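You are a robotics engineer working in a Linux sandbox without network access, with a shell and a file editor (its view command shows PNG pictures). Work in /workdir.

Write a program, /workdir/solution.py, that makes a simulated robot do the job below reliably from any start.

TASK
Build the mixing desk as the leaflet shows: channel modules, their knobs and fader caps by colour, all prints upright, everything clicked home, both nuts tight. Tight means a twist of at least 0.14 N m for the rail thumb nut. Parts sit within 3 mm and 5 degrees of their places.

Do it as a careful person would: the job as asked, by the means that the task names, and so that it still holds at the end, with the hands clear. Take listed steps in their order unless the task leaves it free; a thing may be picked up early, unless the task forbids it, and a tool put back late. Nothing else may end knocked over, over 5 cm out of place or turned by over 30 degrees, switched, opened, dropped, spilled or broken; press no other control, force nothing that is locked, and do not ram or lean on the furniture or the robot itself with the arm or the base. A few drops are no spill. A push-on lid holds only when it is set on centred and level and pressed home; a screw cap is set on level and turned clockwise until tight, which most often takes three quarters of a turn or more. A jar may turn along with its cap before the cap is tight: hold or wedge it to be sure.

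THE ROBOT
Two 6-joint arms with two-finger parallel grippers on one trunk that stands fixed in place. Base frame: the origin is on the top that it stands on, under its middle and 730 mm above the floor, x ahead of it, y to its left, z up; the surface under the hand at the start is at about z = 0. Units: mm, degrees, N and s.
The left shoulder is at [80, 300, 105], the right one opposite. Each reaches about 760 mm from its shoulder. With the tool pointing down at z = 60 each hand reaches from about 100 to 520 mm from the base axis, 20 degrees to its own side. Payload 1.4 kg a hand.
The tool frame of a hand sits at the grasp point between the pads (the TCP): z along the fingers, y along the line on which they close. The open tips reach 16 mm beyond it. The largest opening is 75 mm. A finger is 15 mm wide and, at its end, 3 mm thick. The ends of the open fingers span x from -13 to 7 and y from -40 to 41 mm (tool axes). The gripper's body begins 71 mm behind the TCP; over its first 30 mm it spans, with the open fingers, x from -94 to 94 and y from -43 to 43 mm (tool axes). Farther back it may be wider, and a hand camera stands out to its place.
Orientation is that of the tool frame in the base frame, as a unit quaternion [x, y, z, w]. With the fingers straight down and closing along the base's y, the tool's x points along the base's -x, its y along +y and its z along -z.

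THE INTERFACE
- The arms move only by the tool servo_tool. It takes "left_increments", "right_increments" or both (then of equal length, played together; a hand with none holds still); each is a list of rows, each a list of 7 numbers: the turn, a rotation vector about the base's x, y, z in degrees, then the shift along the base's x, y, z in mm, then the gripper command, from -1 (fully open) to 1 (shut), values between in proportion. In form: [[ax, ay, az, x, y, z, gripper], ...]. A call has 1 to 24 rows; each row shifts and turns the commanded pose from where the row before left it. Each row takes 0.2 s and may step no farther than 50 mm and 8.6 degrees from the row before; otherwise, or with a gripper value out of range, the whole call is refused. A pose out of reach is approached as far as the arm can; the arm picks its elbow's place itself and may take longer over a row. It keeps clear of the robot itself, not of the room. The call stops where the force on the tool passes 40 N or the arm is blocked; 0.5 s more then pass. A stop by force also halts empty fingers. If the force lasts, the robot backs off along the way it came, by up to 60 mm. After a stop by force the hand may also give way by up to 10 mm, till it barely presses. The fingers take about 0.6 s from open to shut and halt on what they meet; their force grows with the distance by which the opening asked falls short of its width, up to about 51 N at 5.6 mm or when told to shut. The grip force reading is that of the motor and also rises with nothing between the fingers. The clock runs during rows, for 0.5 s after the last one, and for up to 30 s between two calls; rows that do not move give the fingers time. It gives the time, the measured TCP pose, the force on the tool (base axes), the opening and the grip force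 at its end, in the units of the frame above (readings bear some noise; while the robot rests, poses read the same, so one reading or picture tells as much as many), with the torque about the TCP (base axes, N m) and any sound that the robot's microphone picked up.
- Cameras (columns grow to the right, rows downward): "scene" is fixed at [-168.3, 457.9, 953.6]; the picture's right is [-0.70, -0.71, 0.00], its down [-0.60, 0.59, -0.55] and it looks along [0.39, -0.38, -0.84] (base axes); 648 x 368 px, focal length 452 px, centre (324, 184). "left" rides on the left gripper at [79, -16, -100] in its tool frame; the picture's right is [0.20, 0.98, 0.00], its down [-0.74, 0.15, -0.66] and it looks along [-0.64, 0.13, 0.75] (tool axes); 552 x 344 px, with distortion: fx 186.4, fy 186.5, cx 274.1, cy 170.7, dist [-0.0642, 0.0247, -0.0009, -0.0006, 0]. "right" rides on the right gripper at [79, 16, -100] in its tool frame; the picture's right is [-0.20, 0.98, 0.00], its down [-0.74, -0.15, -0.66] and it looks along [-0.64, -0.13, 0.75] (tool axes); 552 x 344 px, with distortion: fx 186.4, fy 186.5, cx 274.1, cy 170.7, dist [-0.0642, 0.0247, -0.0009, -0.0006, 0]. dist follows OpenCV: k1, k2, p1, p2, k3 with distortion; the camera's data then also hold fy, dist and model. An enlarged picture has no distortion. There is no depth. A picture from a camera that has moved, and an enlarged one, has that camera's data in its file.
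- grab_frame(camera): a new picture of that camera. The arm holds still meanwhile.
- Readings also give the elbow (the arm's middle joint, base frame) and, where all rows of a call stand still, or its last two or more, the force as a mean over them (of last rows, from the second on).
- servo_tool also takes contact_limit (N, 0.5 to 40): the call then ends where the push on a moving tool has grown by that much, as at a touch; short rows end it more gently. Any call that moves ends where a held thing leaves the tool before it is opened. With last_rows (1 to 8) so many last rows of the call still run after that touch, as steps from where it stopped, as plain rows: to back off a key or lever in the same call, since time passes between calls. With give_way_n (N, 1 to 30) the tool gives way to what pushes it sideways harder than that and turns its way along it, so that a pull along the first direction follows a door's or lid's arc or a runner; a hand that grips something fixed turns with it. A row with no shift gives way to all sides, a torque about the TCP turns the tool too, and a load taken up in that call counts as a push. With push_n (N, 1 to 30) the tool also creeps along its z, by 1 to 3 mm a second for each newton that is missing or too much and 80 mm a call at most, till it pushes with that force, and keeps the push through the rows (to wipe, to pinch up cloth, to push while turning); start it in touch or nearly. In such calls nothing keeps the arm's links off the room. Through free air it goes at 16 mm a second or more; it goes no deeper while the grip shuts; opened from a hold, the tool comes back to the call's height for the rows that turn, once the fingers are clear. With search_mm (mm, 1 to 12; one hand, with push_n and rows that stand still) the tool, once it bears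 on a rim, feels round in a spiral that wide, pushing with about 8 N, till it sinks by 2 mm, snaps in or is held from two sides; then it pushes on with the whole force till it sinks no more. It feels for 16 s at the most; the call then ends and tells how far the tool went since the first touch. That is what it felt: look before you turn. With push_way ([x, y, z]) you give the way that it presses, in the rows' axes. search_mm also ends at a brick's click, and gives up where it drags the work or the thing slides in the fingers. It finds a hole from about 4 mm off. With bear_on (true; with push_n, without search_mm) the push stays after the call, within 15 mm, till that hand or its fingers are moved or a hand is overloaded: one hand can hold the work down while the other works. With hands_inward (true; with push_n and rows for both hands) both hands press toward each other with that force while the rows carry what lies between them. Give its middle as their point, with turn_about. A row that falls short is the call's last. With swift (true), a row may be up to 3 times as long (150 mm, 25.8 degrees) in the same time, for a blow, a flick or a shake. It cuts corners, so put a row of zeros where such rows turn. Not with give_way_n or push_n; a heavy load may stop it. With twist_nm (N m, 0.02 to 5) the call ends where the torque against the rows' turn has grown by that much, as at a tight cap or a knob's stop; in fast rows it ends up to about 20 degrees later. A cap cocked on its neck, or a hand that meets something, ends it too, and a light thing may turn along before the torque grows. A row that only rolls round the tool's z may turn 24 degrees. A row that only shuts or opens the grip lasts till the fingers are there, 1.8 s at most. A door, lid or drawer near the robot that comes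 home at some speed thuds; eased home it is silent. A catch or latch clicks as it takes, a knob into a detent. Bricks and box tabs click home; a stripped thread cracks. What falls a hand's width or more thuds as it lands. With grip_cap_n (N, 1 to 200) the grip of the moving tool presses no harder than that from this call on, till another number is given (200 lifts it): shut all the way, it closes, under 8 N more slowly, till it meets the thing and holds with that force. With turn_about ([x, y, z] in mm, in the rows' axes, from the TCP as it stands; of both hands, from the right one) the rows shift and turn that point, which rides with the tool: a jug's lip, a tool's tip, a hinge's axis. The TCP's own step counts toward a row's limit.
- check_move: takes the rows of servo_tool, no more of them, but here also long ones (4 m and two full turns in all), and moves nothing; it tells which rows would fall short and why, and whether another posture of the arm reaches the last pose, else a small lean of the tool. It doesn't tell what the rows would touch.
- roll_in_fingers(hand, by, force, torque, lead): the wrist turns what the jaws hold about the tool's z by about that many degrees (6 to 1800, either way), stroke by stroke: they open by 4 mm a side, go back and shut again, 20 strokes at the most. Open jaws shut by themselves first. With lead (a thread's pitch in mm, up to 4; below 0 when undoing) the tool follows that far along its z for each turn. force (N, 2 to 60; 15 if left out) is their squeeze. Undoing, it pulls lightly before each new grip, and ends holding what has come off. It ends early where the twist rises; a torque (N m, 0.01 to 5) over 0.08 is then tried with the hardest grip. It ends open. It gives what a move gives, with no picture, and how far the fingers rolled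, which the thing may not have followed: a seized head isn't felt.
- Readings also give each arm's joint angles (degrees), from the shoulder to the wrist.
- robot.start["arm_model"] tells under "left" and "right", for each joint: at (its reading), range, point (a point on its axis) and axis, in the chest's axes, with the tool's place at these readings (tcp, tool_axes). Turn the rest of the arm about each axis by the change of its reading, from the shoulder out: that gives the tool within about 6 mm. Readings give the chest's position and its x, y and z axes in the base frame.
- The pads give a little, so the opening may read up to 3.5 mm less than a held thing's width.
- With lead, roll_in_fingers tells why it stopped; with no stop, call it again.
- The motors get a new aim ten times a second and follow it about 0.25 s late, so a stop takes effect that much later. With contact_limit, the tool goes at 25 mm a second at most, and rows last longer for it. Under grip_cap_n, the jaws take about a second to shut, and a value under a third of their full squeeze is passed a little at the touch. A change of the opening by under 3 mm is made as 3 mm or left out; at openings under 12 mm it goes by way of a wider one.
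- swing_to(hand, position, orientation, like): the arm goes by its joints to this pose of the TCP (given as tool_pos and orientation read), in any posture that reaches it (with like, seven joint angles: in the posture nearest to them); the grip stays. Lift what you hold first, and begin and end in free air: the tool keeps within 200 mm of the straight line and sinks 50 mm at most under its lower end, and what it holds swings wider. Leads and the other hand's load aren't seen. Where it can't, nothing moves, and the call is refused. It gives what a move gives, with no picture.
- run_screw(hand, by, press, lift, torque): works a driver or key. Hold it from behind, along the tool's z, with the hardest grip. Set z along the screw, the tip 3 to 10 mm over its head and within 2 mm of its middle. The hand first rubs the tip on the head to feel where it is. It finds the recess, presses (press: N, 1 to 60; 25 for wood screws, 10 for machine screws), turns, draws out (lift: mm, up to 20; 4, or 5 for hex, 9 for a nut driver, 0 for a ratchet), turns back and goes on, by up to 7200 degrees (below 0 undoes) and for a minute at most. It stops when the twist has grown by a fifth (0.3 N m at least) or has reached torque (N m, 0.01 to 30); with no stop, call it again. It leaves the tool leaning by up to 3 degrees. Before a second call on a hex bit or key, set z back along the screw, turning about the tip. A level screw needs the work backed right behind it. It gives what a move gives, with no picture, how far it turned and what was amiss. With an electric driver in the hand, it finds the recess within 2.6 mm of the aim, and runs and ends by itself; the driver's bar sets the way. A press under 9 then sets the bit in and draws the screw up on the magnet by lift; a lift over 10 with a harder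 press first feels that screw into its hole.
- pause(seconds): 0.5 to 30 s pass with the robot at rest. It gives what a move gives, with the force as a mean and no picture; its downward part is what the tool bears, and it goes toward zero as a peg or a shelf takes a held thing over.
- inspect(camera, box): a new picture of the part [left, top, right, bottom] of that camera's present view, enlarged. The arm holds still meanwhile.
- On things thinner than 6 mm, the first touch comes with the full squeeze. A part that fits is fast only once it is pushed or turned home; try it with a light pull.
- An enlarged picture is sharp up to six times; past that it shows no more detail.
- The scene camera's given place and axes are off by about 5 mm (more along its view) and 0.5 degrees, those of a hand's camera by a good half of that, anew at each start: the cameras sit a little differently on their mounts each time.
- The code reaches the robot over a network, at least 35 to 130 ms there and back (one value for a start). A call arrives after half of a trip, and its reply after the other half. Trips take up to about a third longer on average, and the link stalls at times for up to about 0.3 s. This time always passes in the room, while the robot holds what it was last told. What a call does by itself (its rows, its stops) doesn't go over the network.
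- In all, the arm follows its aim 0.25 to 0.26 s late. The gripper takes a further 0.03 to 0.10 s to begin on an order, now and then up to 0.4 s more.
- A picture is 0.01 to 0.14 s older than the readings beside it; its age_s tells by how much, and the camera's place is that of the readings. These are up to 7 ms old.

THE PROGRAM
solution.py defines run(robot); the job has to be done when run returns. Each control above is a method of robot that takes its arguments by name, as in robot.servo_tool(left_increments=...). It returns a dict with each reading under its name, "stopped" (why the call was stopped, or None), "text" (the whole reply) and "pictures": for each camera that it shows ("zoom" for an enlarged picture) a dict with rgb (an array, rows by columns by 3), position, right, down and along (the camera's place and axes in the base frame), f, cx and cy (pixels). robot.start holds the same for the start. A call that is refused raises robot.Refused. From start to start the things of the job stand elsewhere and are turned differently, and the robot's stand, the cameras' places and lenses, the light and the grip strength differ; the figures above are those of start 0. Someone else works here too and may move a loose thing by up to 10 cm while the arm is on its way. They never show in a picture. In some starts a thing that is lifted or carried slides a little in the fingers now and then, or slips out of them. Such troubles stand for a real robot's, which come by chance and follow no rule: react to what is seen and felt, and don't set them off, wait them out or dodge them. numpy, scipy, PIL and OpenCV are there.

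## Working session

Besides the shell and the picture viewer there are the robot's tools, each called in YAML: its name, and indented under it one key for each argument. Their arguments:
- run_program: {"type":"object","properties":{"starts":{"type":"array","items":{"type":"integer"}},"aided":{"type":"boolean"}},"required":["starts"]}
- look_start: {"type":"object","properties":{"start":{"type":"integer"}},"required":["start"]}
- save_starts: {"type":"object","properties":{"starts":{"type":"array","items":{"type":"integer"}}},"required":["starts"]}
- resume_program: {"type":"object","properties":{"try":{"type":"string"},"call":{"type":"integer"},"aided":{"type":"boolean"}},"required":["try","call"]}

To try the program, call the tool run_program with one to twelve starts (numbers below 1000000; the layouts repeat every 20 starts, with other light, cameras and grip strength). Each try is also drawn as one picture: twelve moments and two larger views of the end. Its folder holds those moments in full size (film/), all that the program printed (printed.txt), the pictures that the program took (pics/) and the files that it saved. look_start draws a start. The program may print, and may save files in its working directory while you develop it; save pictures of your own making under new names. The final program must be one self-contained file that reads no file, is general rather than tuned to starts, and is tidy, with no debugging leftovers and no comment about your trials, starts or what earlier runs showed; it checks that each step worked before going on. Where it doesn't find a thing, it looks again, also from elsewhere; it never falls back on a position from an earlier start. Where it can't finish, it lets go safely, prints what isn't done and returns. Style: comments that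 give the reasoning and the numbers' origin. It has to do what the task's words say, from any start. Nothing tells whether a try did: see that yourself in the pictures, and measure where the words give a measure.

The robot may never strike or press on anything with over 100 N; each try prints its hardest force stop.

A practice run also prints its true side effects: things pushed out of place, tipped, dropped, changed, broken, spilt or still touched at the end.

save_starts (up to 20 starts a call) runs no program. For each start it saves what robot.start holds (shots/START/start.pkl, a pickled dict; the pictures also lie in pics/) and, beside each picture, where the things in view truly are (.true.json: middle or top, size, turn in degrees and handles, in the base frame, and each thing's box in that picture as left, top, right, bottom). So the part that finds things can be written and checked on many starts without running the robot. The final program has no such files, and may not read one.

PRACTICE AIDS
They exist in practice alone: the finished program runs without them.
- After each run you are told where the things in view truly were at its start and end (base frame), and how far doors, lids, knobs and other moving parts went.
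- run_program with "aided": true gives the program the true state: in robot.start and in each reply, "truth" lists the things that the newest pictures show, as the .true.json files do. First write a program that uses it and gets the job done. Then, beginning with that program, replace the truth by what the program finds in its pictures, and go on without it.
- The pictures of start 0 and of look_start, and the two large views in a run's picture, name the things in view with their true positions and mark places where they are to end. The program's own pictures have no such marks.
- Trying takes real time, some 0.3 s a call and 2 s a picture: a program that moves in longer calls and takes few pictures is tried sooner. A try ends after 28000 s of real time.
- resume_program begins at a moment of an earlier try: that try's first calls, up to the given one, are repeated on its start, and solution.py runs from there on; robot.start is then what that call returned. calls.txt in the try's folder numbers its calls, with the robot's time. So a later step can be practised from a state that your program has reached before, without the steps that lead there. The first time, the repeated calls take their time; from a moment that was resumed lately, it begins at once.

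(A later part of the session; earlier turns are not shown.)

```bash
cd /workdir; cat src/40_arm.py
```

```text
# --------------------------------------------------------------------------
# The arms
# --------------------------------------------------------------------------

# Axes, links and ranges as in robot.start["arm_model"]. The joints are waist,
# shoulder, elbow, wrist pitch, wrist side tilt and roll.
AXES = (Z, Y, Y, Y, X, Z)
LINKS = (at(20, 0, 0), at(0, 0, 264), at(-60, 0, 245), at(0, 0, 74), HERE, at(44, 0, 166.3))
LOWEST, HIGHEST = np.array([[-148, -88, 16, -88, -88, -118], [148, 118, 175, 88, 88, 118]])
SHOULDER = np.eye(6)[1]
# Drawn in, with the fingers down and as high as the wrist then allows.
TUCKED = np.array([0.0, 0, 92, 85, 0, 0])
WIDEST, TIP = 75.0, 16.0
UPPER_ARM = Shape([box((-50, 50), (-50, 50), (-300, 50))], pitch=400)
# What the readings miss, as standard deviations: the joints' zeros, their sag
# under the hand's weight, the pose of the arm's foot and the camera's mount.
ERRORS = np.array([0.1, 2, 2, 3, 3, 3] + [0.3] * 6 + [1, 1, 4, 30, 30, 12] + [0.5] * 3 + [2.5] * 3)
# What even the calibrated readings miss: backlash and the links' bending.
PLAY = leeway(0.12, 0.5)


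def chain(q):
    """The frames of shoulder, elbow, wrist, knuckle (twice) and tool, from the arm's foot."""
    links = (turn(axis, q[..., i]) @ LINKS[i] for i, axis in enumerate(AXES))
    return list(itertools.accumulate(links, np.matmul))


def solve(T):
    """The joint angles for tool poses given from the arm's foot; nan where there are none."""
    knuckle = apply(T, -place(LINKS[5]))
    waist = np.arctan2(knuckle[..., 1], knuckle[..., 0])
    M = turn(Z, -np.degrees(waist)) @ T
    pitch = np.arctan2(M[..., 0, 2], M[..., 2, 2]) % (2 * np.pi)
    out, up = norm(knuckle[..., :2]) - 20 - 74 * np.sin(pitch), knuckle[..., 2] - 74 * np.cos(pitch)
    upper, fore = 264, np.hypot(245, 60)
    with np.errstate(invalid="ignore"):
        bend = np.arccos((out ** 2 + up ** 2 - upper ** 2 - fore ** 2) / (2 * upper * fore))
    shoulder = np.arctan2(out, up) - np.arctan2(fore * np.sin(bend), upper + fore * np.cos(bend))
    elbow = bend + np.arctan2(60, 245)
    side, roll = np.arcsin(np.clip(-M[..., 1, 2], -1, 1)), np.arctan2(M[..., 1, 0], M[..., 1, 1])
    return np.degrees(np.stack([waist, shoulder, elbow, pitch - shoulder - elbow, side, roll], -1))


def spare_range(q):
    """Degrees to the nearest end of a joint's range; negative out of reach."""
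    return np.nan_to_num(np.minimum(q - LOWEST, HIGHEST - q).min(-1), nan=-99)


def loads(q):
    """The lever of the hand's weight about each joint, as a share of a long one."""
    frames = chain(q)
    mass = apply(frames[5], (-29, 0, -96))
    levers = [dot(np.cross(Z, mass - place(F)), F[..., :3, :3] @ axis)
              for F, axis in zip([HERE] + frames, AXES)]
    return np.stack(levers, -1) / (1, 400, 300, 150, 70, 15)


@functools.cache
def hand_shape(opening):
    """Fingers, body and drive in the tool frame."""
    # z, back edge, inner and outer face of a finger, from its tip to its root.
    levels = ((TIP, -4.9, 0, 2.5), (-9.6, -26.4, 0.6, 7.5), (-38, -51, 2.2, 19.6),
              (-49.3, -74, 2.9, 24.4), (-62, -96, 2, 27))
    rings = [[rectangle((back, 7), sorted(side * (opening / 2 + t) for t in faces), z)
              for side in (-1, 1)] for z, back, *faces in levels]
    solids = [Solid(root, tip) for tips, roots in zip(rings, rings[1:])
              for tip, root in zip(tips, roots)]
    solids += [box((-97, 9), (-44, 44), (-88, -62)), drum((31, 31), (-166, -88), (-44, 0), 8)]
    return Shape(solids, pitch=50)


def balls(points, radius):
    return np.c_[points, np.full(len(points), radius)]


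@functools.cache
def hand_balls(opening, sign):
    """The hand as rows of x, y, z and radius, densest at the fingertips."""
    solids = hand_shape(opening).solids
    camera = np.array([87, -18 * sign, -110])
    return np.vstack([balls(s.skin(4), 0) for s in solids[:2]]
                     + [balls(s.skin(12), 2) for s in solids[2:4]]
                     + [balls(s.skin(20), 7) for s in solids[4:]]
                     + [balls(np.linspace((-20, 0, -130), camera, 6), 14), balls([camera], 24)])


def camera_pose(picture):
    axes = np.c_[picture["right"], picture["down"], picture["along"]]
    return at(picture["position"]) @ nudge(np.r_[rotvec(axes), 0, 0, 0])


class Arm:
    """One arm: its readings, its calibration against the desk and its moves.

    Joint angles are always readings or commands; poses are always true ones.
    """

    def __init__(self, robot, name):
        self.robot, self.name, self.sign = robot, name, 1 if name == "left" else -1
        self.foot = self.stand = at(60, 300 * self.sign, 105)
        self.errors, self.doubt, self.sightings = np.zeros(24), np.diag(ERRORS), []
        # What the last picture of the desk says is still amiss just where the hand is.
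        self.shift, self.clicks = HERE, 0
        self.note(robot.start)
        self.aim, self.span, self.load = self.q, WIDEST, np.zeros((0, 4))
        self.lens, self.cast = robot.start["pictures"][name], np.ones(3)
        self.mount = inv(self.foot @ chain(self.q)[5]) @ camera_pose(self.lens)

    def note(self, reply):
        def reading(what):
            return np.array(reply[f"{self.name}_{what}"], float)

        j, mirror = reading("joint angles"), -self.sign
        q = np.array([mirror * j[0], j[1], j[3], j[4], mirror * (j[5] - 90), mirror * j[6]])
        # The tool's place is given more finely than the angles are.
        T = chain(q)[5]
        finer = solve(at(reading("tool_pos") - place(self.foot @ T)) @ T)
        self.q = finer if abs(finer - q).max() < 0.5 else q
        self.opening = float(reading("opening"))
        self.force, self.torque = reading("ft_force"), reading("torque")
        self.listen(reply)

    def listen(self, reply):
        sounds = [line for line in reply["text"].splitlines() if line.startswith("heard")]
        self.clicks += any("snap" in line or "click" in line for line in sounds)
        return reply

    # Where the arm truly is

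    def base(self, errors):
        return self.shift @ nudge(errors[12:18], place(self.stand)) @ self.stand

    def frames(self, q, errors=None):
        e = self.errors if errors is None else errors
        base = self.base(e)
        return [base @ F for F in chain(q + e[:6] + e[6:12] * loads(q))]

    def camera(self, q, errors=None):
        e = self.errors if errors is None else errors
        return self.frames(q, e)[5] @ self.mount @ nudge(e[18:])

    def joints(self, T):
        q = solve(inv(self.base(self.errors)) @ T) - self.errors[:6]
        return q - self.errors[6:12] * loads(q)

    @property
    def tool(self):
        return self.frames(self.q)[5]

    def misses(self, q, seen, errors):
        """The steps by which desks seen from the camera lie off the true one, and their
        slopes against the errors."""
        def steps(e):
            desk = self.camera(q, e) @ seen
            return np.concatenate([rotvec(desk), place(desk)], -1)

        now = steps(errors)
        return now, np.stack([steps(errors + 0.01 * e) - now for e in np.eye(24)], -1) * 100

    def spread(self):
        """How far the desk may seem to lie off its place in a picture taken now."""
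        J = self.misses(self.q, inv(self.camera(self.q)), self.errors)[1] @ self.doubt
        return np.linalg.cholesky(J @ J.T + 4 * PLAY ** 2)

    def learn(self, view, desk):
        """Add a fit of the desk and estimate the errors anew from all fits so far."""
        self.shift = HERE
        scatter = inv(desk.information + 1e-4 * np.eye(6)) + PLAY ** 2
        self.sightings.append((self.q, inv(view.T) @ desk.T, inv(np.linalg.cholesky(scatter))))
        q, seen, whiten = (np.array(column) for column in zip(*self.sightings))
        trust = np.ones(len(q))
        for _ in range(3):
            miss, slope = self.misses(q, seen, self.errors)
            J = (whiten @ slope * trust[:, None, None]).reshape(-1, 24) * ERRORS
            miss = dot(whiten, miss[:, None])
            doubt = inv(J.T @ J + np.eye(24))
            change = -doubt @ (J.T @ (miss * trust[:, None]).ravel() + self.errors / ERRORS)
            self.errors = self.errors + ERRORS * change
            # A fit that disagrees with the rest by over four deviations counts less.
            left = miss + (whiten @ slope) @ (ERRORS * change)
            trust = 1 / np.sqrt(1 + dot(left, left) / 16)
        self.doubt = ERRORS[:, None] * np.linalg.cholesky(doubt)

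    def anchor(self, view, desk):
        """Take the hand to be just where a fit of the desk, made in this posture, puts it."""
        self.shift = inv(desk.T) @ view.T @ inv(self.camera(self.q)) @ self.shift

    # Pictures

    def look(self, blockers, point=None, radius=0.0):
        """The whole view, or as large a one as shows a ball about the point."""
        T = self.camera(self.q)
        frames = self.frames(self.q)
        blockers = [*blockers, (UPPER_ARM, frames[1]),
                    (hand_shape(round(self.opening + 1)), frames[5])]
        view = View(self.lens, T)
        half = view.size / 2
        zoom = 1 if point is None else half[1] * norm(point - view.eye) / view.focal[1] / radius
        if zoom < 1.1:
            picture = self.listen(self.robot.grab_frame(camera=self.name))["pictures"][self.name]
        else:
            half = half / min(zoom, 6)
            middle = np.clip(view.project(point), half, view.size - half)
            window = np.r_[middle - half, middle + half].tolist()
            reply = self.listen(self.robot.inspect(camera=self.name, box=window))
            picture = reply["pictures"]["zoom"]
        view = View(picture, T, blockers)
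        view.rgb /= self.cast
        return view

    # Moves

    def clearance(self, room, q, hand):
        """The least gap between the room and the forearm or the balls that ride on the tool,
        or between those and the upper arm."""
        frames = self.frames(q)
        elbow, wrist, knuckle = (place(F) for F in frames[1:4])
        links = np.concatenate([np.linspace(elbow, wrist, 7, axis=-2),
                                np.linspace(wrist, knuckle, 3, axis=-2)], -2)
        points = np.concatenate([apply(frames[5], hand[:, :3]), links], -2)
        own = apply(inv(frames[1]) @ frames[5], hand[:, :3])
        own[..., 2] -= np.clip(own[..., 2], -264, 0)
        return np.minimum(room.gaps(points, np.r_[hand[:, 3], np.full(10, 42)]).min(-1),
                          (norm(own) - hand[:, 3] - 40).min(-1))

    def play(self, path, rest=1, **options):
        """Command a list of joint angles row by row, then so many rows of rest."""
        path = np.vstack([self.aim, *path, *[path[-1]] * rest])
        T = chain(path)[5]
        rows = np.c_[rotvec(T[1:] @ inv(T[:-1])), np.diff(place(T), axis=0),
                     np.full(len(T) - 1, 1 - 2 * self.span / WIDEST)].round(4)
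        for first in range(0, len(rows), 24):
            reply = self.robot.servo_tool(
                **{f"{self.name}_increments": rows[first:first + 24].tolist()}, **options)
            self.note(reply)
            if reply["stopped"]:
                self.aim = self.q
                raise Setback(f"the {self.name} arm was stopped: {reply['stopped']}")
        self.aim = path[-1]

    def glide(self, T, pace=10, gain=1.0, **options):
        """Move the tool straight to a pose nearby, by so many mm a row.

        The command moves by what is left to go, so that repeated calls take up
        the few mm by which the joints' friction holds the tool back.
        """
        now = self.tool
        step = gain * step_of(T @ inv(now), place(now))
        count = int(1 + max(norm(step[:3]) / 6, norm(step[3:]) / pace))
        line = [nudge(step * k / count, place(now)) @ now for k in range(count + 1)]
        q = self.joints(np.array(line))
        path = self.aim + q[1:] - q[0]
        if spare_range(path).min() < -1.5:
            raise Setback(f"the {self.name} arm cannot reach")
        self.play(path, **options)

    def settle(self, T, points, tolerance):
        """Glide on till the readings put these points of the tool frame where T has them."""
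        for _ in range(5):
            off = apply(self.tool, points) - apply(T, points)
            if norm(off[:, :2]).max() < tolerance and abs(off[:, 2]).max() < 1:
                break
            self.glide(T, gain=0.9)

    def lower(self, by):
        self.glide(at(0, 0, -by) @ self.tool)

    def dip(self, by):
        """Go down a little by the shoulder alone: joints that stand still do not slip."""
        lever = norm((place(self.tool) - place(self.stand))[:2]) - 20
        self.play([self.aim + SHOULDER * np.degrees(by / lever)])

    def grip(self, span):
        self.span = float(np.clip(span, 0, WIDEST))
        self.play([self.aim])

    def follow(self, corners):
        """Go through joint angles in free air, at 175 mm a second."""
        self.play(stepped([self.aim, *corners], 35, 7.5)[1:])
        # At rest the joints stand about where they are commanded. Leaning towards
        # their readings mends what is not known of the command after a stop.
        self.aim = (self.aim + self.q) / 2

    def travel(self, room, goal):
        """Go to the joint angles, raising the shoulder as far as it takes to stay clear."""
        hand = np.vstack([hand_balls(round(max(self.opening, self.span)), self.sign), self.load])
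        ends = np.array([self.aim, goal])
        tucked = np.c_[ends[:, 0], np.tile(TUCKED[1:], (2, 1))]
        routes = [ends - np.outer(lifts, SHOULDER) for lifts in
                  sorted(itertools.product((0, 5, 12, 22), repeat=2), key=sum)]
        routes += [np.insert(routes[k], 1, via - 20 * SHOULDER, 0)
                   for k in (4, -1) for via in (tucked.mean(0), tucked)]
        tight = self.clearance(room, ends, hand)
        best = (-np.inf, None)
        for route in routes:
            path = stepped([ends[0], *route, goal], 10, 4)
            tips = place(chain(path)[5])
            # 24 mm allow for corners cut at speed; near its ends a way may be as tight as they are.
            need = np.minimum(24, (tight - 3 + 0.25 * norm(tips[:, None] - tips[[0, -1]])).min(1))
            spare = (self.clearance(room, path, hand) - need).min()
            if spare_range(path).min() >= min(spare_range(ends).min(), 0) and spare > best[0]:
                best = (spare, route)
            if best[0] >= 0:
                break
        if best[0] < -12:
            raise Setback(f"the {self.name} arm finds no clear way")
        self.shift = HERE
        self.follow([*best[1], goal])


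def stepped(corners, shift, angle):
    """A path through joint angles with steps of the tool of at most so many mm and degrees."""
    path = [corners[0]]
    for a, b in zip(corners, corners[1:]):
        T = chain(np.linspace(a, b, 13))[5]
        steps = 12 * max(norm(np.diff(place(T), axis=0)).max() / shift,
                         norm(rotvec(T[1:] @ inv(T[:-1]))).max() / angle)
        path += list(np.linspace(a, b, int(np.ceil(steps - 1e-6)) + 1)[1:])
    return np.array(path + [corners[-1]] * (len(path) == 1))
```

```bash
cd /workdir; cat src/45_parts.py src/50_bench.py
```

```text
# --------------------------------------------------------------------------
# The parts
# --------------------------------------------------------------------------

HALF_TURNS = (turn(X, 180), turn(Y, 180), turn(Z, 180))
# Between two pictures the camera's own pose is off by about this much.
DRIFT = leeway(0.4, 1.0)

Holds = namedtuple("Holds", "T width cost")


def heighten(doubt, up, by, accuracy):
    """The likeliest step, and the covariance left, once a thing is found so much higher."""
    row = np.r_[0, 0, 0, up]
    gain = doubt @ row / (row @ doubt @ row + accuracy ** 2)
    return gain * by, doubt - np.outer(gain, row @ doubt)


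class Part:
    """A part of the kit, its seat and what is known of where it is.

    Each kind sets:
    same      turns that leave it as it is
    alike     turns that leave only its body's outline about as it is
    rests     turns from upright into the ways it can lie on a flat top, best first
    stands    whether upright is one of these, or needs a rack or a lucky balance
    lean      how far off a rest it may be let go and still fall into it
    pinches   where to hold it: the point between the pads, their axis, the width, a cost
    depths    how far the fingertips may pass that point, each with a cost
    entry     the way from where it first meets its seat till it is home
    feet      the points that have to meet their holes
    """

    same, alike, rests = (HERE,), HALF_TURNS, (HERE,)
    holder, least_score, long = None, 0.62, False
    stands, lean, depths = True, 24, ((4, 0), (1.5, 0.5), (-1, 1.5))

    def __init__(self, name, shape, seat, tone="metal", base=None):
        self.name, self.shape, self.seat, self.tone, self.base = name, shape, seat, tone, base
        self.skin = np.vstack([s.skin(4) for s in shape.solids])
        self.T, self.doubt, self.evidence, self.fitted = None, None, None, False
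        self.last_seen = np.zeros(3)

    @property
    def middle(self):
        return apply(self.T, self.shape.centre)

    @property
    def flips(self):
        middle = self.shape.centre
        return np.array([at(middle) @ R @ at(-middle) for R in (HERE, *self.alike)])

    def holds(self):
        """Tool poses in its frame at which only the pads touch it, with widths and costs."""
        holds = []
        for middle, axis, width, cost in self.pinches:
            hand = hand_balls(round(width + 2), 1)
            sideways = at(middle) @ nudge(np.r_[swing(Y, axis), 0, 0, 0])
            for flip, angle, (depth, toll) in itertools.product(
                    (0,) if isinstance(self, Round) else (0, 180), range(0, 360, 15), self.depths):
                T = sideways @ turn(Y, angle) @ turn(Z, flip) @ at(0, 0, depth - TIP)
                if (self.shape.gaps(apply(T, hand[:, :3])) - hand[:, 3] / 2).min() > -0.5:
                    holds.append((T, width, cost + toll))
        return Holds(*(np.array(column) for column in zip(*holds)))

    def lying(self, R, middle):
        """Its pose when so turned, with its middle above a point of a flat top."""
        T = R @ at(-self.shape.centre)
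        return at(middle[:2], middle[2] - apply(T, self.skin)[:, 2].min()) @ T

    def credible(self, view, found, share=0.35):
        """Whether a fit is good, with at least that share of the part's upper half in view."""
        points = apply(found.T, self.skin)
        return (found.score > self.least_score
                and view.shows(points[points[:, 2] > points[:, 2].mean()]).mean() > share)

    def wears_its_tone(self, view, T):
        inside = view.covered([(self.shape.solids[0], T)])
        colours = view.rgb[inside > 0]
        shares = {tone: mask.mean() for tone, mask in tones(colours[None]).items()}
        chief = max(shares, key=shares.get)
        if self.tone in shares:
            return chief == self.tone and shares[chief] > 0.03
        around = np.median(view.rgb[cv2.dilate(inside, disc(12)) > inside].max(1))
        grey = np.ptp(colours, axis=1) < 0.28 * colours.max(1)
        black = (colours.max(1) < 0.6 * around).mean()
        return shares[chief] < 0.2 and (black > 0.15 if self.tone == "black" else
                                        black < 0.3 and grey.mean() > 0.4)

    def adopt(self, view, found, floor):
        """Begin anew from a first sighting."""
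        self.T, self.doubt = found.T, leeway(5, 4) ** 2
        self.evidence = np.zeros(len(self.flips))
        self.study(view, floor)

    def study(self, view, floor):
        """Add what a picture tells of its pose and of which way round it is."""
        spread = np.linalg.cholesky(self.doubt + DRIFT ** 2)
        first = self.T @ inv(self.flips[self.evidence.argmax()])
        fits = [fit([(self.shape, first @ flip)], view, spread) for flip in self.flips]
        if not self.credible(view, max(fits, key=merit)):
            return False
        self.evidence += [merit(found) for found in fits]
        best = fits[self.evidence.argmax()]
        self.T, self.doubt = best.T, best.covariance
        self.level()
        self.land(floor)
        return True

    @property
    def sure(self):
        """Whether its prints and holes have shown which way round it is: by 12 mm of edges."""
        return np.diff(np.sort(self.evidence)[-2:])[0] > 12

    def level(self):
        """Pictures tell a small part's lean to some degrees; that it lies flat tells more."""
        for axis in (*np.eye(3), *-np.eye(3)):
            lean = swing(self.T[:3, :3] @ axis, Z)
            if self.T[2, :3] @ axis > 0 and norm(lean) < 70 / self.shape.radius:
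                self.T = nudge(np.r_[lean, 0, 0, 0], self.middle) @ self.T

    def land(self, floor):
        """Pictures tell little of its distance; that it lies on something tells more."""
        points = apply(self.T, self.skin)
        # The map makes things a little wider than they are.
        below = np.min([floor.height_at(points + 2 * aside) for aside in (X, Y, -X, -Y)], 0)
        gap = (points[:, 2] - below).min()
        if abs(gap) < 4.5:
            step, self.doubt = heighten(self.doubt, Z, -gap, 1.0)
            self.T = nudge(step, self.middle) @ self.T


class Module(Part):
    # On a flat top it leans on its card; on its side it can be held only ahead of the card.
    rests, stands, lean, long = (HERE, *turn(X, (32.5, -32.5, 90, -90))), False, 16, True
    pinches = [((x, 0, 10), Y, 34.6, abs(x) / 30) for x in (-24, 0, 24)]
    pinches += [((x, 0, 9.85), Z, 19.7, 2) for x in (-50, 51)]
    entry, feet = CARD_DEPTH, [(x, 0, -CARD_DEPTH) for x in (-35, 35)]


class Rail(Part):
    same, alike, rests = (HERE, turn(Z, 180)), (turn(Y, 90),), (HERE, turn(Y, 90))
    lean, long, depths = 32, True, ((4, 0), (0, 0.3), (-3.5, 1))
    pinches = [((0, y, 10), axis, width, abs(y) / 15)
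               for y in (-20, 0, 20) for axis, width in ((X, 18), (Z, 20))]
    entry, feet = STUD_HEIGHT - TAB_HEIGHT, [(0, y, 0) for y in (-52, 52)]


class Round(Part):
    same, alike = turn(Z, np.arange(0, 360, 15)), (turn(X, 180),)
    rests, feet = turn(X, (0, 90, 180)), [(0, 0, 0)]


class Knob(Round):
    entry = SHAFT_HEIGHT - KNOB_GAP

    @property
    def pinches(self):
        return [(self.shape.centre, Y, 2 * norm(self.shape.corners[:, :2]).mean(), 0)]


class Nut(Round):
    # It tips over its collar's edge at 40 degrees.
    lean, pinches = 16, [((0, 0, 9.2), Y, 21.8, 0)]
    entry = STUD_HEIGHT - TAB_HEIGHT - RAIL_HEIGHT


class Aerial(Round):
    rests, stands, holder = turn(X, (0, 90)), False, at(AERIAL_BLOCK, BLOCK_TOP)
    pinches = [((0, 0, z), Y, 13.8 - z / 16, z / 60) for z in (25, 45, 60)]
    entry, feet = PLUG_DEPTH, [(0, 0, -PLUG_DEPTH)]


class Cap(Part):
    same, alike = (HERE, turn(Z, 180)), turn(X, (90, 180, 270))
    rests = (HERE, turn(X, 90), turn(Y, 90), turn(X, 180))
    pinches = [((0, 0, 8), Y, 15.6, 0), ((0, 0, 8), X, 23.6, 0.3), ((0, 0, 8), Z, 16, 1)]
    entry, feet = TANG_HEIGHT - CAP_GAP, [(x, 0, 0) for x in (-4, 4)]


class Battery(Part):
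    rests = (HERE, *turn(Y, (33, -33, 90, -90)), *turn(X, (90, -90, 180)))
    stands, lean = False, 8
    # Lengthwise it leaves only 2.5 mm to each open finger.
    pinches = [((0, y, 14), X, 33.8, abs(y) / 30) for y in (-14, 0, 14)]
    pinches += [((0, 0, 13), Y, 70, 2)] + [((0, y, 13), Z, 26, 3) for y in (-29, 29)]
    entry, feet = CARD_DEPTH, [(0, y, -CARD_DEPTH) for y in (-20, 20)]


class Meter(Part):
    rests = (HERE, *turn(X, (23, -23, 90, -90)), *turn(Y, (90, -90, 180)))
    stands, lean = False, 16
    pinches = [((0, 0, 12), X, 38, 0), ((0, 0, 12), Y, 52, 0.3)]
    entry, feet = CARD_DEPTH, [(x, 0, -CARD_DEPTH) for x in (-14, 14)]


def kit():
    """All parts, in the leaflet's order."""
    modules = [Module(f"{c} module", module_shape(c), at(SLOTS[c], 0), c) for c in PAINTS]
    rail = Rail("rail", rail_shape(), at(np.mean(STUDS, 0), TAB_HEIGHT))
    nut = nut_shape()
    nuts = [Nut(f"{side} nut", nut, at(stud, TAB_HEIGHT + RAIL_HEIGHT), base=rail)
            for side, stud in zip(("left", "right"), STUDS)]
    knobs = [Knob(f"{m.tone} knob", knob_shape((8.9, 8.1), 17, 6.95, PAINTS[m.tone]),
                  m.seat @ at(GAIN_X, 0, MODULE_HEIGHT + KNOB_GAP), m.tone, m) for m in modules]
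    caps = [Cap(f"{m.tone} fader cap", cap_shape(m.tone),
                m.seat @ at(FADER_X, 0, MODULE_HEIGHT + CAP_GAP), m.tone, m) for m in modules]
    master = Knob("master knob", knob_shape((17.2, 16), 20, 13.6, light=0), at(MASTER_SHAFT, KNOB_GAP))
    # It is all mirror: its flanks take on the grey of the board.
    master.least_score = 0.5
    return [*modules, rail, *nuts, *knobs, *caps,
            Battery("battery", battery_shape(), at(BATTERY_SLOT, 0), "orange"),
            Meter("meter", meter_shape(), at(METER_SLOT, 0), "black"), master,
            Knob("phones knob", knob_shape((11.8, 10.9), 17, 9.25), at(PHONES_SHAFT, KNOB_GAP),
                 "black"),
            Aerial("aerial", aerial_shape(), at(AERIAL_SOCKET, 0.5), "black")]


# --------------------------------------------------------------------------
# The work place: finding the desk, calibrating against it, choosing views
# --------------------------------------------------------------------------

DESK, FURNITURE = desk_shape(), board_shape()
# The desk's dark grey top shows each camera's colour cast.
DESK_TOP, DESK_GREY = 10.0 * np.mgrid[-9:10, -13:14, :1].reshape(3, -1).T, (62, 65, 70)
# The leaflet on its easel, and the wall behind the board.
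BACKDROP = Shape([Solid(rectangle((165.5, 344), (-184, 237), BOARD),
                        rectangle((307, 344), (-184, 237), 229)),
                  box((344, 400), (-900, 900), (TABLE, 700))], pitch=2000)
# From an arm's foot: its plate and waist, and what it takes up when it is parked.
PEDESTAL = Shape([box((-36, 42), (-104, 104), (-115, -97)), drum((52, 52), (-115, 45), sides=12)],
                 pitch=400)
PARKED = Shape([box((-60, 340), (-60, 60), (-115, 380))], pitch=800)
PARKING = 70
# From the base frame: the mast between the arms.
MAST = Shape([drum((58, 58), (-10, 40), sides=12), drum((46, 46), (40, 90), sides=12),
              drum((32, 32), (90, 700), sides=12)], pitch=800)


def spot_desk(view, top):
    """A rough pose of the desk, whose top lies at about that height.

    The picture is laid flat and matched with the light marks on the desk. An
    uncalibrated camera is off by some degrees, so its lean is searched too.
    """
    cell, half = 2.5, 180
    bright = np.clip(view.rgb.max(-1), 0, 255).astype(np.uint8)
    marks = np.clip(bright - cv2.medianBlur(bright, 21).astype(np.float32), 0, 60)
    grid = cell * np.moveaxis(np.mgrid[-half:half, -half:half, :1][..., 0], 0, -1)
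    ahead = view.eye + 200 * view.T[:3, 2]
    patterns = {}
    for yaw in range(-20, 21, 4):
        pattern = np.zeros((104, 124), np.float32)
        for mark in (m for m in DESK.marks if m.light >= 0):
            ring = apply(turn(Z, yaw), mark.outline)[:, 1::-1] / cell + (62, 52)
            cv2.fillPoly(pattern, [np.rint(16 * ring).astype(np.int32)], 0.6 + 0.4 * mark.light,
                         shift=4)
        patterns[yaw] = cv2.GaussianBlur(pattern, (0, 0), 1.2)
    # Some grain keeps blank stretches from matching by chance.
    grain = np.random.default_rng(0).uniform(0, 8, grid.shape[:2]).astype(np.float32)
    guesses = []
    for pitch, roll, rise in itertools.product((-3.5, 0, 3.5), (-3.5, 0, 3.5), (-14, 0, 14)):
        plane = nudge(np.array([pitch, roll, 0, 0, 0, rise]), view.eye) @ at(ahead[:2], top)
        pixels = view.project(apply(plane, grid)).astype(np.float32)
        flat = cv2.GaussianBlur(cv2.remap(marks, pixels, None, cv2.INTER_LINEAR), (0, 0), 0.8)
        for yaw, pattern in patterns.items():
            _, match, _, (column, row) = cv2.minMaxLoc(
                cv2.matchTemplate(flat + grain, pattern, cv2.TM_CCOEFF_NORMED))
            guesses.append((match, plane @ at(grid[row + 52, column + 62]) @ turn(Z, yaw)))
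    guesses.sort(key=lambda guess: -guess[0])
    fits = [fit([(DESK, T)], view, leeway(2, 6)) for _, T in guesses[:3]]
    return fit([(DESK, max(fits, key=merit).T)], view, leeway(1.5, 4), np.zeros(3))


def good_desk(found):
    return found.score > 0.5 and found.length > 700


def lookouts():
    """Joint angles that hold the hand, pointing more or less down, above all parts."""
    low, high = np.array([[-115, -25, 35, 45, -35, -112], [115, 55, 130, 85, 35, 112]])
    q = np.random.default_rng(0).uniform(low, high, (60000, 6))
    T = chain(q)[5]
    return q[(abs(T[:, 2, 3] - 95) < 55) & (T[:, 2, 2] < -0.72) & (norm(T[:, :2, 3]) > 130)][:6000]


class Bench:
    """The two arms and all that is known to stand around them."""

    def __init__(self, robot, parts):
        self.arms = [Arm(robot, "left"), Arm(robot, "right")]
        self.parts, self.lookouts = parts, lookouts()
        self.chance = np.random.default_rng(1)
        self.fixtures, self.floor = [], None

    def in_reach(self, points):
        """Which places of the table a hand can get at."""
        feet = np.array([place(arm.stand)[:2] for arm in self.arms])
        near = norm(points[..., None, :2] - feet).min(-1) < 640
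        return near & (points[..., 0] > feet[:, 0].mean() - 80) & (points[..., 0] < 315)

    def other(self, arm):
        return self.arms[arm is self.arms[0]]

    def furnish(self):
        feet = [arm.base(arm.errors) for arm in self.arms]
        mast = at((place(feet[0]) - place(feet[1])) / 2) @ feet[1]
        mast[:3, :3] = self.arms[0].stand[:3, :3]
        self.fixtures = [(DESK, HERE), (FURNITURE, HERE), (BACKDROP, HERE),
                         (MAST, mast @ at(-60, 0, -105)), *((PEDESTAL, F) for F in feet)]
        self.floor = Room(self.fixtures)

    def placed(self, but=None):
        return [(p.shape, p.T) for p in self.parts if p.T is not None and p is not but]

    def things(self, but=None):
        return self.fixtures + self.placed(but)

    def room(self, arm, but=None):
        """What an arm has to keep clear of while the other is parked."""
        other = self.other(arm)
        parked = other.base(other.errors) @ turn(Z, PARKING * other.sign)
        return Room([*self.placed(but), (PARKED, parked)], self.floor)

    def parking(self, arm):
        return np.r_[PARKING * arm.sign, TUCKED[1:]]

    def parked(self, arm):
        return abs(arm.q - self.parking(arm)).max() < 3

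    def park(self, arm):
        if not self.parked(arm):
            arm.travel(self.room(arm), self.parking(arm))

    def go(self, arm, goal, but=None):
        self.park(self.other(arm))
        arm.travel(self.room(arm, but), goal)

    def viewpoint(self, arm, point, wish, distance, but=None):
        """The cheapest lookout that shows a point from about that far, and its cost.

        wish gives a further cost for joint angles and the places of the camera.
        """
        q = self.lookouts
        C = arm.camera(q)
        local = apply(inv(C), point)
        slope = abs(local[:, :2] / np.maximum(local[:, 2:], 1) - (0, -0.1)) / (1.0, 0.6)
        steep = angle_between(place(C) - point, Z)
        cost = (slope.max(1) ** 2 + (steep / 35) ** 2 + ((norm(local) - distance) / 70) ** 2
                + abs(q - arm.q).max(1) / 150 + wish(q, place(C)) + 99 * (slope.max(1) > 1))
        best = np.argsort(cost)[:300]
        room, hand = self.room(arm, but), hand_balls(round(arm.span), arm.sign)
        above = np.r_[point[:2], max(point[2], room.height_at(point)) + 3]
        hidden = hand_shape(round(arm.span)).hides(
            apply(arm.mount, local[best]), place(arm.mount), 10)
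        fine = ~hidden & room.shows(above, place(C[best]))
        fine &= arm.clearance(room, q[best], hand) > 30
        return (cost[best][fine][0], q[best][fine][0]) if fine.any() else (np.inf, None)

    def visit(self, point, wish, distance, but=None):
        """Bring the better placed camera to look at a point; returns its arm, if any."""
        offers = []
        for arm in self.arms:
            cost, q = self.viewpoint(arm, point, wish, distance, but)
            offers.append((cost + 0.5 * self.parked(arm), q, arm))
        _, q, arm = min(offers, key=lambda offer: offer[0])
        if q is not None:
            self.go(arm, q)
            return arm

    def sweep(self, centre, size, margin):
        """Wide views that between them show a rectangle of the table, then a margin round it."""
        def outside(points):
            return norm(np.maximum(abs(points - centre)[:, :2] - np.divide(size, 2), 0))

        def whim(q, eyes):
            return self.chance.uniform(0, 1, len(q))

        cells = np.mgrid[-500:340:30, -890:900:30, :1].reshape(3, -1).T.astype(float)
        cells[:, 2] = self.floor.height_at(cells) + 8
        cells = cells[self.in_reach(cells) & (self.floor.gaps(cells, np.zeros(1)) > 15)
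                      & (cells[:, 2] < 10) & (outside(cells) < margin)]
        focus = place(min(self.arms, key=self.parked).tool)
        while len(cells):
            first = np.argmin(outside(cells) + 0.3 * norm(cells - focus))
            focus = cells[norm(cells - cells[first]) < 160].mean(0)
            arm = self.visit(focus, whim, 260)
            done = norm(cells - cells[first]) < 35
            if arm:
                view = arm.look(self.things())
                done |= view.shows_well(cells)
                yield arm, view
            cells = cells[~done]

    def find_desk(self):
        """Swing the drawn-in arms about until one sees the desk; from then on all is placed
        from it. Nothing is known yet of what stands where, so the hands go up first."""
        for arm in self.arms:
            arm.follow([arm.aim - 8 * SHOULDER, np.r_[arm.aim[0], TUCKED[1:]]])
        for waist, arm in itertools.product((-35, 0, -60, 30), self.arms):
            arm.follow([np.r_[waist * arm.sign, TUCKED[1:]]])
            desk = spot_desk(arm.look([]), -TABLE)
            arm.follow([self.parking(arm)])
            if good_desk(desk):
                yaw = rotvec(desk.T)[2]
                for each in self.arms:
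                    each.stand = inv(at(place(desk.T)[:2], -TABLE) @ turn(Z, yaw)) @ each.foot
                return self.furnish()
        raise Setback("the desk is not to be seen")

    def calibrate(self, arm):
        """Look at the desk in postures that differ as much as they can."""
        def novelty(q, eyes):
            apart = [norm((q - known) / (40, 25, 25, 25, 20, 60)) for known, *_ in arm.sightings]
            return -1.5 * np.min(apart, 0) if apart else self.chance.uniform(0, 1, len(q))

        greys = []
        for _ in range(16):
            _, q = self.viewpoint(arm, np.zeros(3), novelty, 260)
            if q is None:
                break
            self.go(arm, q)
            view = arm.look(self.placed(), np.zeros(3), 150)
            desk = (fit([(DESK, HERE)], view, arm.spread(), np.zeros(3)) if arm.sightings
                    else spot_desk(view, 0))
            if arm.sightings and not good_desk(desk):
                desk = spot_desk(view, 0)
            if good_desk(desk):
                # Once more from close by, so that the first guess does not pull on it.
                arm.learn(view, fit([(DESK, desk.T)], view, leeway(1, 3), np.zeros(3), False))
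                greys.append(np.median(view.paint(apply(desk.T, DESK_TOP)), 0))
            if len(arm.sightings) >= 8:
                tint = np.median(unit(np.array(greys) / DESK_GREY), 0)
                arm.cast = tint / tint.mean()
                return self.furnish()
        raise Setback(f"the {arm.name} arm could not be calibrated")
```

```bash
cd /workdir; cat src/55_blobs.py src/60_planner.py
```

```text
# --------------------------------------------------------------------------
# Searching for parts
# --------------------------------------------------------------------------

# Range of hue (degrees) and least saturation of each paint. The table's wood
# has a hue of about 35 and a saturation of up to 0.5.
TONES = {"red": (-20, 13, 0.45), "orange": (13, 32, 0.62), "yellow": (39, 66, 0.53),
         "green": (95, 170, 0.3), "blue": (200, 245, 0.36)}

# middle: a point at the height of the board that lines up with it; way: its long axis.
Blob = namedtuple("Blob", "tone middle way radius")


def tones(rgb):
    """For each paint, which pixels of a picture have it."""
    hue, saturation, value = cv2.split(cv2.cvtColor(rgb, cv2.COLOR_RGB2HSV))
    return {name: ((hue - low) % 360 < high - low) & (saturation > least) & (value > 35)
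            for name, (low, high, least) in TONES.items()}


def blobs(view, wanted, thorough):
    """Patches of paint, then clusters of edges, that no known thing explains.

    wanted tells which points of the table are of interest. A thorough search
    also looks at what lies on top of known things.
    """
    rows, columns = np.indices(view.size[::-1])
    ground = at_height(view.eye, view.rays(np.c_[columns.ravel(), rows.ravel()]), BOARD)
    ground = ground.reshape(view.rgb.shape)
    free, lines = wanted(ground), np.zeros(ground.shape[:2], np.uint8)
    for shape, T in view.blockers:
        if shape is FURNITURE or thorough and shape.marks:
            edges = view.edges(shape, T)
            half = edges.across[:, ::-1] * (1, -1) * (norm(edges.gain) * edges.length / 2)[:, None]
            ends = np.stack([edges.pixel - half, edges.pixel + half], 1)
            cv2.polylines(lines, np.rint(ends).astype(np.int32), False, 1, 7)
        else:
            # The robot's own parts are modelled more roughly than the kit.
            margin = disc(3 if shape.marks else 9)
            free &= cv2.dilate(view.covered((s, T) for s in shape.solids), margin) == 0
    masks = {tone: mask & free for tone, mask in tones(view.rgb).items()}
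    change = np.stack([cv2.Sobel(view.rgb, -1, k, 1 - k) / 8 for k in (0, 1)], -1)
    strength = norm(change).max(-1) / (cv2.blur(view.rgb.mean(-1), (7, 7)) + 20)
    masks[None] = (strength > 1.2 * CLEAR_EDGE) & free & (lines == 0)
    found = []
    for tone, mask in masks.items():
        mask = cv2.morphologyEx(mask.view(np.uint8), cv2.MORPH_CLOSE, disc(2 if tone else 4))
        count, labels = cv2.connectedComponents(cv2.morphologyEx(mask, cv2.MORPH_OPEN, disc(1)))
        for label in range(1, count):
            points = ground[labels == label][:, :2].astype(np.float32)
            middle, sides, angle = cv2.minAreaRect(points)
            if len(points) >= 15 and min(sides) > 5 and max(sides) > 9:
                found.append(Blob(tone, np.r_[middle, BOARD], angle + 90 * (sides[1] > sides[0]),
                                  np.hypot(*sides) / 2))
    return found


def could_be(part, blob):
    """Whether paint and size allow it. Seen from above, a knob shows hardly any paint."""
    size = blob.radius / part.shape.radius
    if blob.tone:
        return blob.tone == part.tone and 0.35 < size < 2.2
    return ((part.tone not in TONES or isinstance(part, Knob))
            and (0.15 if part.long else 0.5) < size < 2.5)


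def guesses(part, blob, view, floor, turns):
    """Poses in which the part, in one of these turns from upright, would make that blob."""
    axis = np.ptp(part.shape.corners, axis=0).argmax()
    ray, poses = unit(blob.middle - view.eye), []
    # Only a piece of a long part may have shown.
    slack = max(part.shape.radius - 15 - blob.radius, 0) * part.long
    shifts = np.linspace(-slack, slack, 1 + 2 * int(slack / 20 + 0.7)) * (slack > 6)
    for R, yaw in itertools.product(turns, range(0, 360, 180 if part.long else 30)):
        R = turn(Z, blob.way - 90 * axis + yaw) @ R
        if all(abs(R - seen @ part.same).max((1, 2)).min() > 0.2 for seen in poses):
            poses.append(R)
    for R, shift in itertools.product(poses, shifts):
        rise = apply(part.lying(R, np.zeros(3)), part.shape.centre)[2]
        # Near the board's edge it may lie on either level.
        for ground in {floor.ground(view.eye + 7 * aside, ray, rise) for aside in (X, Y, -X, -Y)}:
            middle = at_height(view.eye, ray, ground + rise) + shift * turn(Z, blob.way)[:3, 0]
            yield part.lying(R, np.r_[middle[:2], ground])


def best_fit(part, view, poses):
    """Search roughly from each pose, then fit from the four that promise most."""
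    spread, rough = leeway(1.5 + 130 / part.shape.radius, 2.5 + part.shape.radius / 16), []
    for T in poses:
        edges, pivot = view.edges(part.shape, T), apply(T, part.shape.centre)
        if len(edges.pixel) >= 12:
            z, share = search(view, edges, pivot, spread)
            rough.append(((share - 0.2) * edges.weight @ edges.length, nudge(spread @ z, pivot) @ T))
    rough.sort(key=lambda guess: -guess[0])
    fits = [fit([(part.shape, T)], view, spread / 2) for _, T in rough[:4]]
    return max(fits, key=merit, default=None)


def recognise(view, blob, parts, floor, thorough):
    """The part that explains the blob best, with its fit. Upright is tried first, then the
    other ways to lie, and for painted parts or in a thorough search also leaning ones."""
    leaning = [turn(axis, angle) for axis in (X, Y) for angle in range(30, 360, 30)]
    stages = (lambda part: part.rests[:1], lambda part: part.rests[1:],
              lambda part: leaning * bool(blob.tone or thorough) * (not part.long))
    found = []
    for stage in stages:
        for part in {id(p.shape): p for p in parts[::-1] if could_be(p, blob)}.values():
            best = best_fit(part, view, guesses(part, blob, view, floor, stage(part)))
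            if (best and part.credible(view, best, 0.7) and part.wears_its_tone(view, best.T)
                    and weakest_side(view, part.shape, best.T) > 0.42):
                found.append((merit(best), part, best))
        if any(best.score > part.least_score + 0.1 for _, part, best in found):
            break
    return max(found, key=lambda entry: entry[0], default=(0, None, None))[1:]


class Scout(Bench):
    """Finds the loose parts."""

    def missing(self):
        return [part for part in self.parts if part.T is None]

    def identify(self, arm, view, thorough):
        """Enlarge all that a wide view does not explain and try the missing parts on it."""
        def enlarged(point, radius):
            return arm.look(self.things(), point, radius + 15)

        for part in self.missing():
            if part.holder is not None and view.shows_well(place(part.holder)[None] + 20 * Z)[0]:
                zoom = enlarged(apply(part.holder, part.shape.centre), part.shape.radius)
                found = fit([(part.shape, part.holder)], zoom, leeway(1, 1.5))
                if part.credible(zoom, found, 0.7):
                    part.adopt(zoom, found, self.floor)
                    view.blockers.append((part.shape, part.T))
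        floor = Room([(p.shape, p.T) for p in self.parts if p.fitted], self.floor)
        for blob in blobs(view, self.in_reach, thorough):
            parts = [part for part in self.missing() if could_be(part, blob)]
            ray = unit(blob.middle - view.eye)
            middle = at_height(view.eye, ray, floor.ground(view.eye, ray, 8) + 8)
            if view.hidden(middle[None])[0] or norm(middle - view.eye) > 450:
                continue
            picture = view
            part, found = recognise(view, blob, [p for p in parts if p.long], floor, thorough)
            short = [p for p in parts if not p.long]
            if short and not part:
                picture = enlarged(middle, max(blob.radius, *(p.shape.radius for p in short)))
                part, found = recognise(picture, blob, short, floor, thorough)
            if part:
                part.adopt(picture, found, floor)
                if part.long:
                    part.study(arm.look(self.things(but=part), part.middle, 100), floor)
                view.blockers.append((part.shape, part.T))

    def survey(self, wanted, centre, size):
        """Search about a rectangle till the wanted parts are found; twice, then everywhere."""
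        for margin, thorough in ((130, False), (130, True), (2000, True)):
            for arm, view in self.sweep(centre, size, margin):
                self.identify(arm, view, thorough)
                if all(part.T is not None for part in wanted):
                    return

    def inspect(self, arm, part):
        """Look at a part from where the arm is; forget its place if it is not there."""
        view = arm.look(self.things(but=part), part.middle, part.shape.radius + 12)
        if not part.study(view, self.floor):
            part.last_seen, part.T = part.middle, None
        return part.T is not None

    def find(self, part):
        """Know where a part is and, from up to four sides, which way round."""
        if part.T is None:
            self.survey([part], part.last_seen, (100, 100))
        bearings = []

        def elsewhere(q, eyes):
            aside = eyes - part.middle
            apart = [angle_between(aside[:, :2], bearing) for bearing in bearings]
            return ((angle_between(aside, Z) - 45) / 12) ** 2 - np.min(apart or [0], 0) / 25

        while part.T is not None and not part.sure and len(bearings) < 4:
            arm = self.visit(part.middle, elsewhere, 220, but=part)
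            if not arm:
                break
            bearings.append(place(arm.camera(arm.q))[:2] - part.middle[:2])
            self.inspect(arm, part)
        if part.T is None:
            raise Setback("it is not to be found")


# --------------------------------------------------------------------------
# Choosing how to hold a part, and where to put it down for a better hold
# --------------------------------------------------------------------------

# Each open finger stands so far off the part. The hand comes in and leaves along its
# fingers by BACK; a part is lifted by LIFT and lined up HOVER above its seat's rim.
FINGER_GAP, BACK, LIFT, HOVER = 4.5, 35.0, 28.0, 2.5

# Above this cost, putting a part down on the way is worth a thought.
DIRECT_LIMIT = 6

Plan = namedtuple("Plan", "cost arm tool width")
NO_PLAN = Plan(np.inf, None, None, None)


def open_for(width):
    return np.minimum(np.rint(width + 2 * FINGER_GAP), WIDEST)


def way_out(part, holds):
    """How far the hand has to draw back till its tips have left the part."""
    return np.maximum(BACK, TIP + 8 - apply(inv(holds), part.shape.corners)[..., 2].min(-1))


def backed(tools, by):
    moved = tools.copy()
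    moved[..., :3, 3] -= np.asarray(by)[..., None] * tools[..., :3, 2]
    return moved


class Planner(Scout):
    """Costs are on one scale: 1 is as bad as a hand that leans by 30 degrees."""

    def posture_cost(self, arm, tools, *others):
        """The cost of tool poses, if the arm reaches them and the others that go with them."""
        q = np.array([arm.joints(T) for T in (tools, *others)])
        spare, lean = spare_range(q).min(0), angle_between(tools[..., :3, 2], -Z)
        # A stretched elbow turns far for a small step outwards.
        cost = ((lean / 30) ** 2 + (np.maximum(8 - spare, 0) / 6) ** 2
                + (np.maximum(60 - q[..., 2].min(0), 0) / 20) ** 2)
        return np.where((spare > 1.5) & (lean < 68), cost, np.inf)

    def crowding(self, arm, room, tools, widths):
        """The cost of how near the open hand comes to other things."""
        gaps, openings = np.zeros(len(tools)), open_for(widths)
        for opening in np.unique(openings):
            these = openings == opening
            gaps[these] = arm.clearance(room, arm.joints(tools[these]),
                                        hand_balls(opening, arm.sign))
        return np.where(gaps > 1, (np.maximum(8 - gaps, 0) / 4) ** 2, np.inf)

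    def site(self, arm, room, part, T, holds, rise, toll=0):
        """For each hold, the least cost of having the part at T, and the tool's pose for it.

        There the hand comes and goes both empty and, from a rise above, with the part.
        """
        tools = T @ np.array(part.same)[:, None] @ holds.T
        away = backed(tools, way_out(part, holds.T))
        cost = self.posture_cost(arm, tools, away, at(0, 0, rise) @ tools) + toll
        # The clearance takes longest, so only the easiest postures are tried for it.
        order = np.argsort(cost, None)[:np.isfinite(cost).sum()]
        result = np.full(cost.shape, np.inf)
        for batch in np.array_split(order, range(150, len(order), 150)):
            k = np.unravel_index(batch, cost.shape)
            result[k] = cost[k] + np.maximum(*(self.crowding(arm, room, poses[k], holds.width[k[1]])
                                               for poses in (tools, away)))
            if len(batch) and cost[k][-1] > result.min() + 4:
                break
        turns = result.argmin(0), np.arange(len(holds.T))
        return result[turns], tools[turns]

    def seating(self, arm, room, part, holds):
        return self.site(arm, room, part, part.seat, holds, part.entry + HOVER + 12)

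    def direct(self, part, T, rooms, seatings):
        """The best way to take the part from a pose straight to its seat."""
        plans = []
        for arm, room, toll in zip(self.arms, rooms, seatings):
            cost, tools = self.site(arm, room, part, T, part.holds, LIFT, toll)
            k = cost.argmin()
            plans.append(Plan(cost[k], arm, tools[k], part.holds.width[k]))
        return min(plans, key=lambda plan: plan.cost)

    def attitudes(self, arm, part, hold, width):
        """For each rest, the best way to let go of it: cost, rest, and the tool's pose with
        the part's middle over the origin and all just clear of the plane z = 0."""
        hand = hand_balls(open_for(width), arm.sign)
        for rest in part.rests[not part.stands:]:
            options = []
            for same, lean in itertools.product(part.same, range(0, part.lean + 1, 8)):
                T = part.lying(rest @ same, np.zeros(3))
                middle = apply(T, part.shape.centre)
                upright = swing((T @ hold)[:3, 2], -Z)
                if norm(upright) - lean > 64:
                    continue
                leaned = nudge(np.r_[unit(upright) * min(lean, norm(upright)), 0, 0, 0], middle) @ T
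                rise = max(1 - apply(leaned, part.skin)[:, 2].min(),
                           2 - (apply(leaned @ hold, hand[:, :3])[:, 2] - hand[:, 3]).min())
                options.append(((max(norm(upright) - lean, 0) / 35) ** 2 + (lean / 20) ** 2
                                + (rise / 6) ** 2, T, at(0, 0, rise) @ leaned @ hold))
            if options:
                yield min(options, key=lambda option: option[0])

    def spots(self, arm, room, part, lying, tool, width):
        """Free, flat places to let go in that attitude: the cheapest few, as moves from the
        origin. Places that the other arm reaches as well are better."""
        points = np.mgrid[-260:120:20, -560:561:20, :1].reshape(3, -1).T.astype(float)
        points[:, 2] = room.height_at(points)
        far = sum(((norm((points - place(each.stand))[:, :2]) - 330) / 130) ** 2 * weight
                  for each, weight in ((arm, 1), (self.other(arm), 0.3)))
        free = (points[:, 2] <= BOARD + 1) & (room.gaps(points + 16 * Z, np.zeros(1)) > 24)
        best = np.flatnonzero(free)[np.argsort(far[free])[:120]]
        moves = np.array([at(points[k]) for k in best])[:, None] @ turn(Z, np.arange(0, 360, 30))
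        tools = moves @ tool
        cost = far[best, None] + self.posture_cost(
            arm, tools, backed(tools, BACK), at(0, 0, LIFT) @ tools)
        # Leave room for the fingers all round.
        outline = apply(lying, part.skin)[::5] * (1, 1, 0)
        outline = np.vstack([outline, outline + 14 * unit(outline)])
        for k in zip(*np.unravel_index(np.argsort(cost, None)[:np.isfinite(cost).sum()], cost.shape)):
            if np.ptp(room.height_at(apply(moves[k], outline))) < 1:
                crowding = self.crowding(arm, room, tools[k][None], np.array([width]))[0]
                if np.isfinite(crowding):
                    yield cost[k] + crowding / 4, moves[k]

    def layover(self, arm, part, hold, width, rooms, seatings):
        """Where to put down a part so held that the next hold serves better."""
        room, best = rooms[self.arms.index(arm)], NO_PLAN
        for cost, lying, tool in sorted(self.attitudes(arm, part, hold, width), key=lambda a: a[0]):
            spots = self.spots(arm, room, part, lying, tool, width)
            for more, move in itertools.islice(spots, 0, 9, 4):
                # Failing a way on to the seat, a lie nearer to upright is a gain.
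                if cost + more < best.cost:
                    onward = min(self.direct(part, move @ lying, rooms, seatings).cost,
                                 12 + angle_between(lying[:3, 2], Z) / 6)
                    if cost + more + onward < best.cost:
                        best = Plan(cost + more + onward, arm, move @ tool, width)
        return best

    def outlook(self, part, whim):
        """Each arm's room, and its costs of seating the part by each hold. With a whim, chance
        has a say, so that a hold that has failed is not chosen again and again."""
        rooms = [self.room(arm, but=part) for arm in self.arms]
        return rooms, [self.seating(arm, room, part, part.holds)[0] + part.holds.cost
                       + whim * self.chance.exponential(1, len(part.holds.T))
                       for arm, room in zip(self.arms, rooms)]

    def choose(self, part, whim):
        """The arm and the tool's pose to pick the part up with."""
        rooms, seatings = self.outlook(part, whim)
        best, holds = self.direct(part, part.T, rooms, seatings), part.holds
        if best.cost < DIRECT_LIMIT:
            return best
        offers = []
        for arm, room in zip(self.arms, rooms):
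            toll = holds.cost + whim * self.chance.exponential(1, len(holds.T))
            cost, tools = self.site(arm, room, part, part.T, holds, LIFT, toll)
            for k in np.argsort(cost)[:min(24, np.isfinite(cost).sum())]:
                # A first, quick rating: by how far from upright the part would then lie.
                gains = [more + angle_between(lying[:3, 2], Z) / 15
                         for more, lying, _ in self.attitudes(arm, part, holds.T[k], holds.width[k])]
                offers.append((cost[k] + min(gains, default=np.inf), cost[k], arm, tools[k], k))
        for _, cost, arm, tool, k in sorted(offers, key=lambda offer: offer[0])[:3]:
            cost += self.layover(arm, part, holds.T[k], holds.width[k], rooms, seatings).cost
            if cost < best.cost:
                best = Plan(cost, arm, tool, holds.width[k])
        if not np.isfinite(best.cost):
            raise Setback("no hand can get at it")
        return best
```

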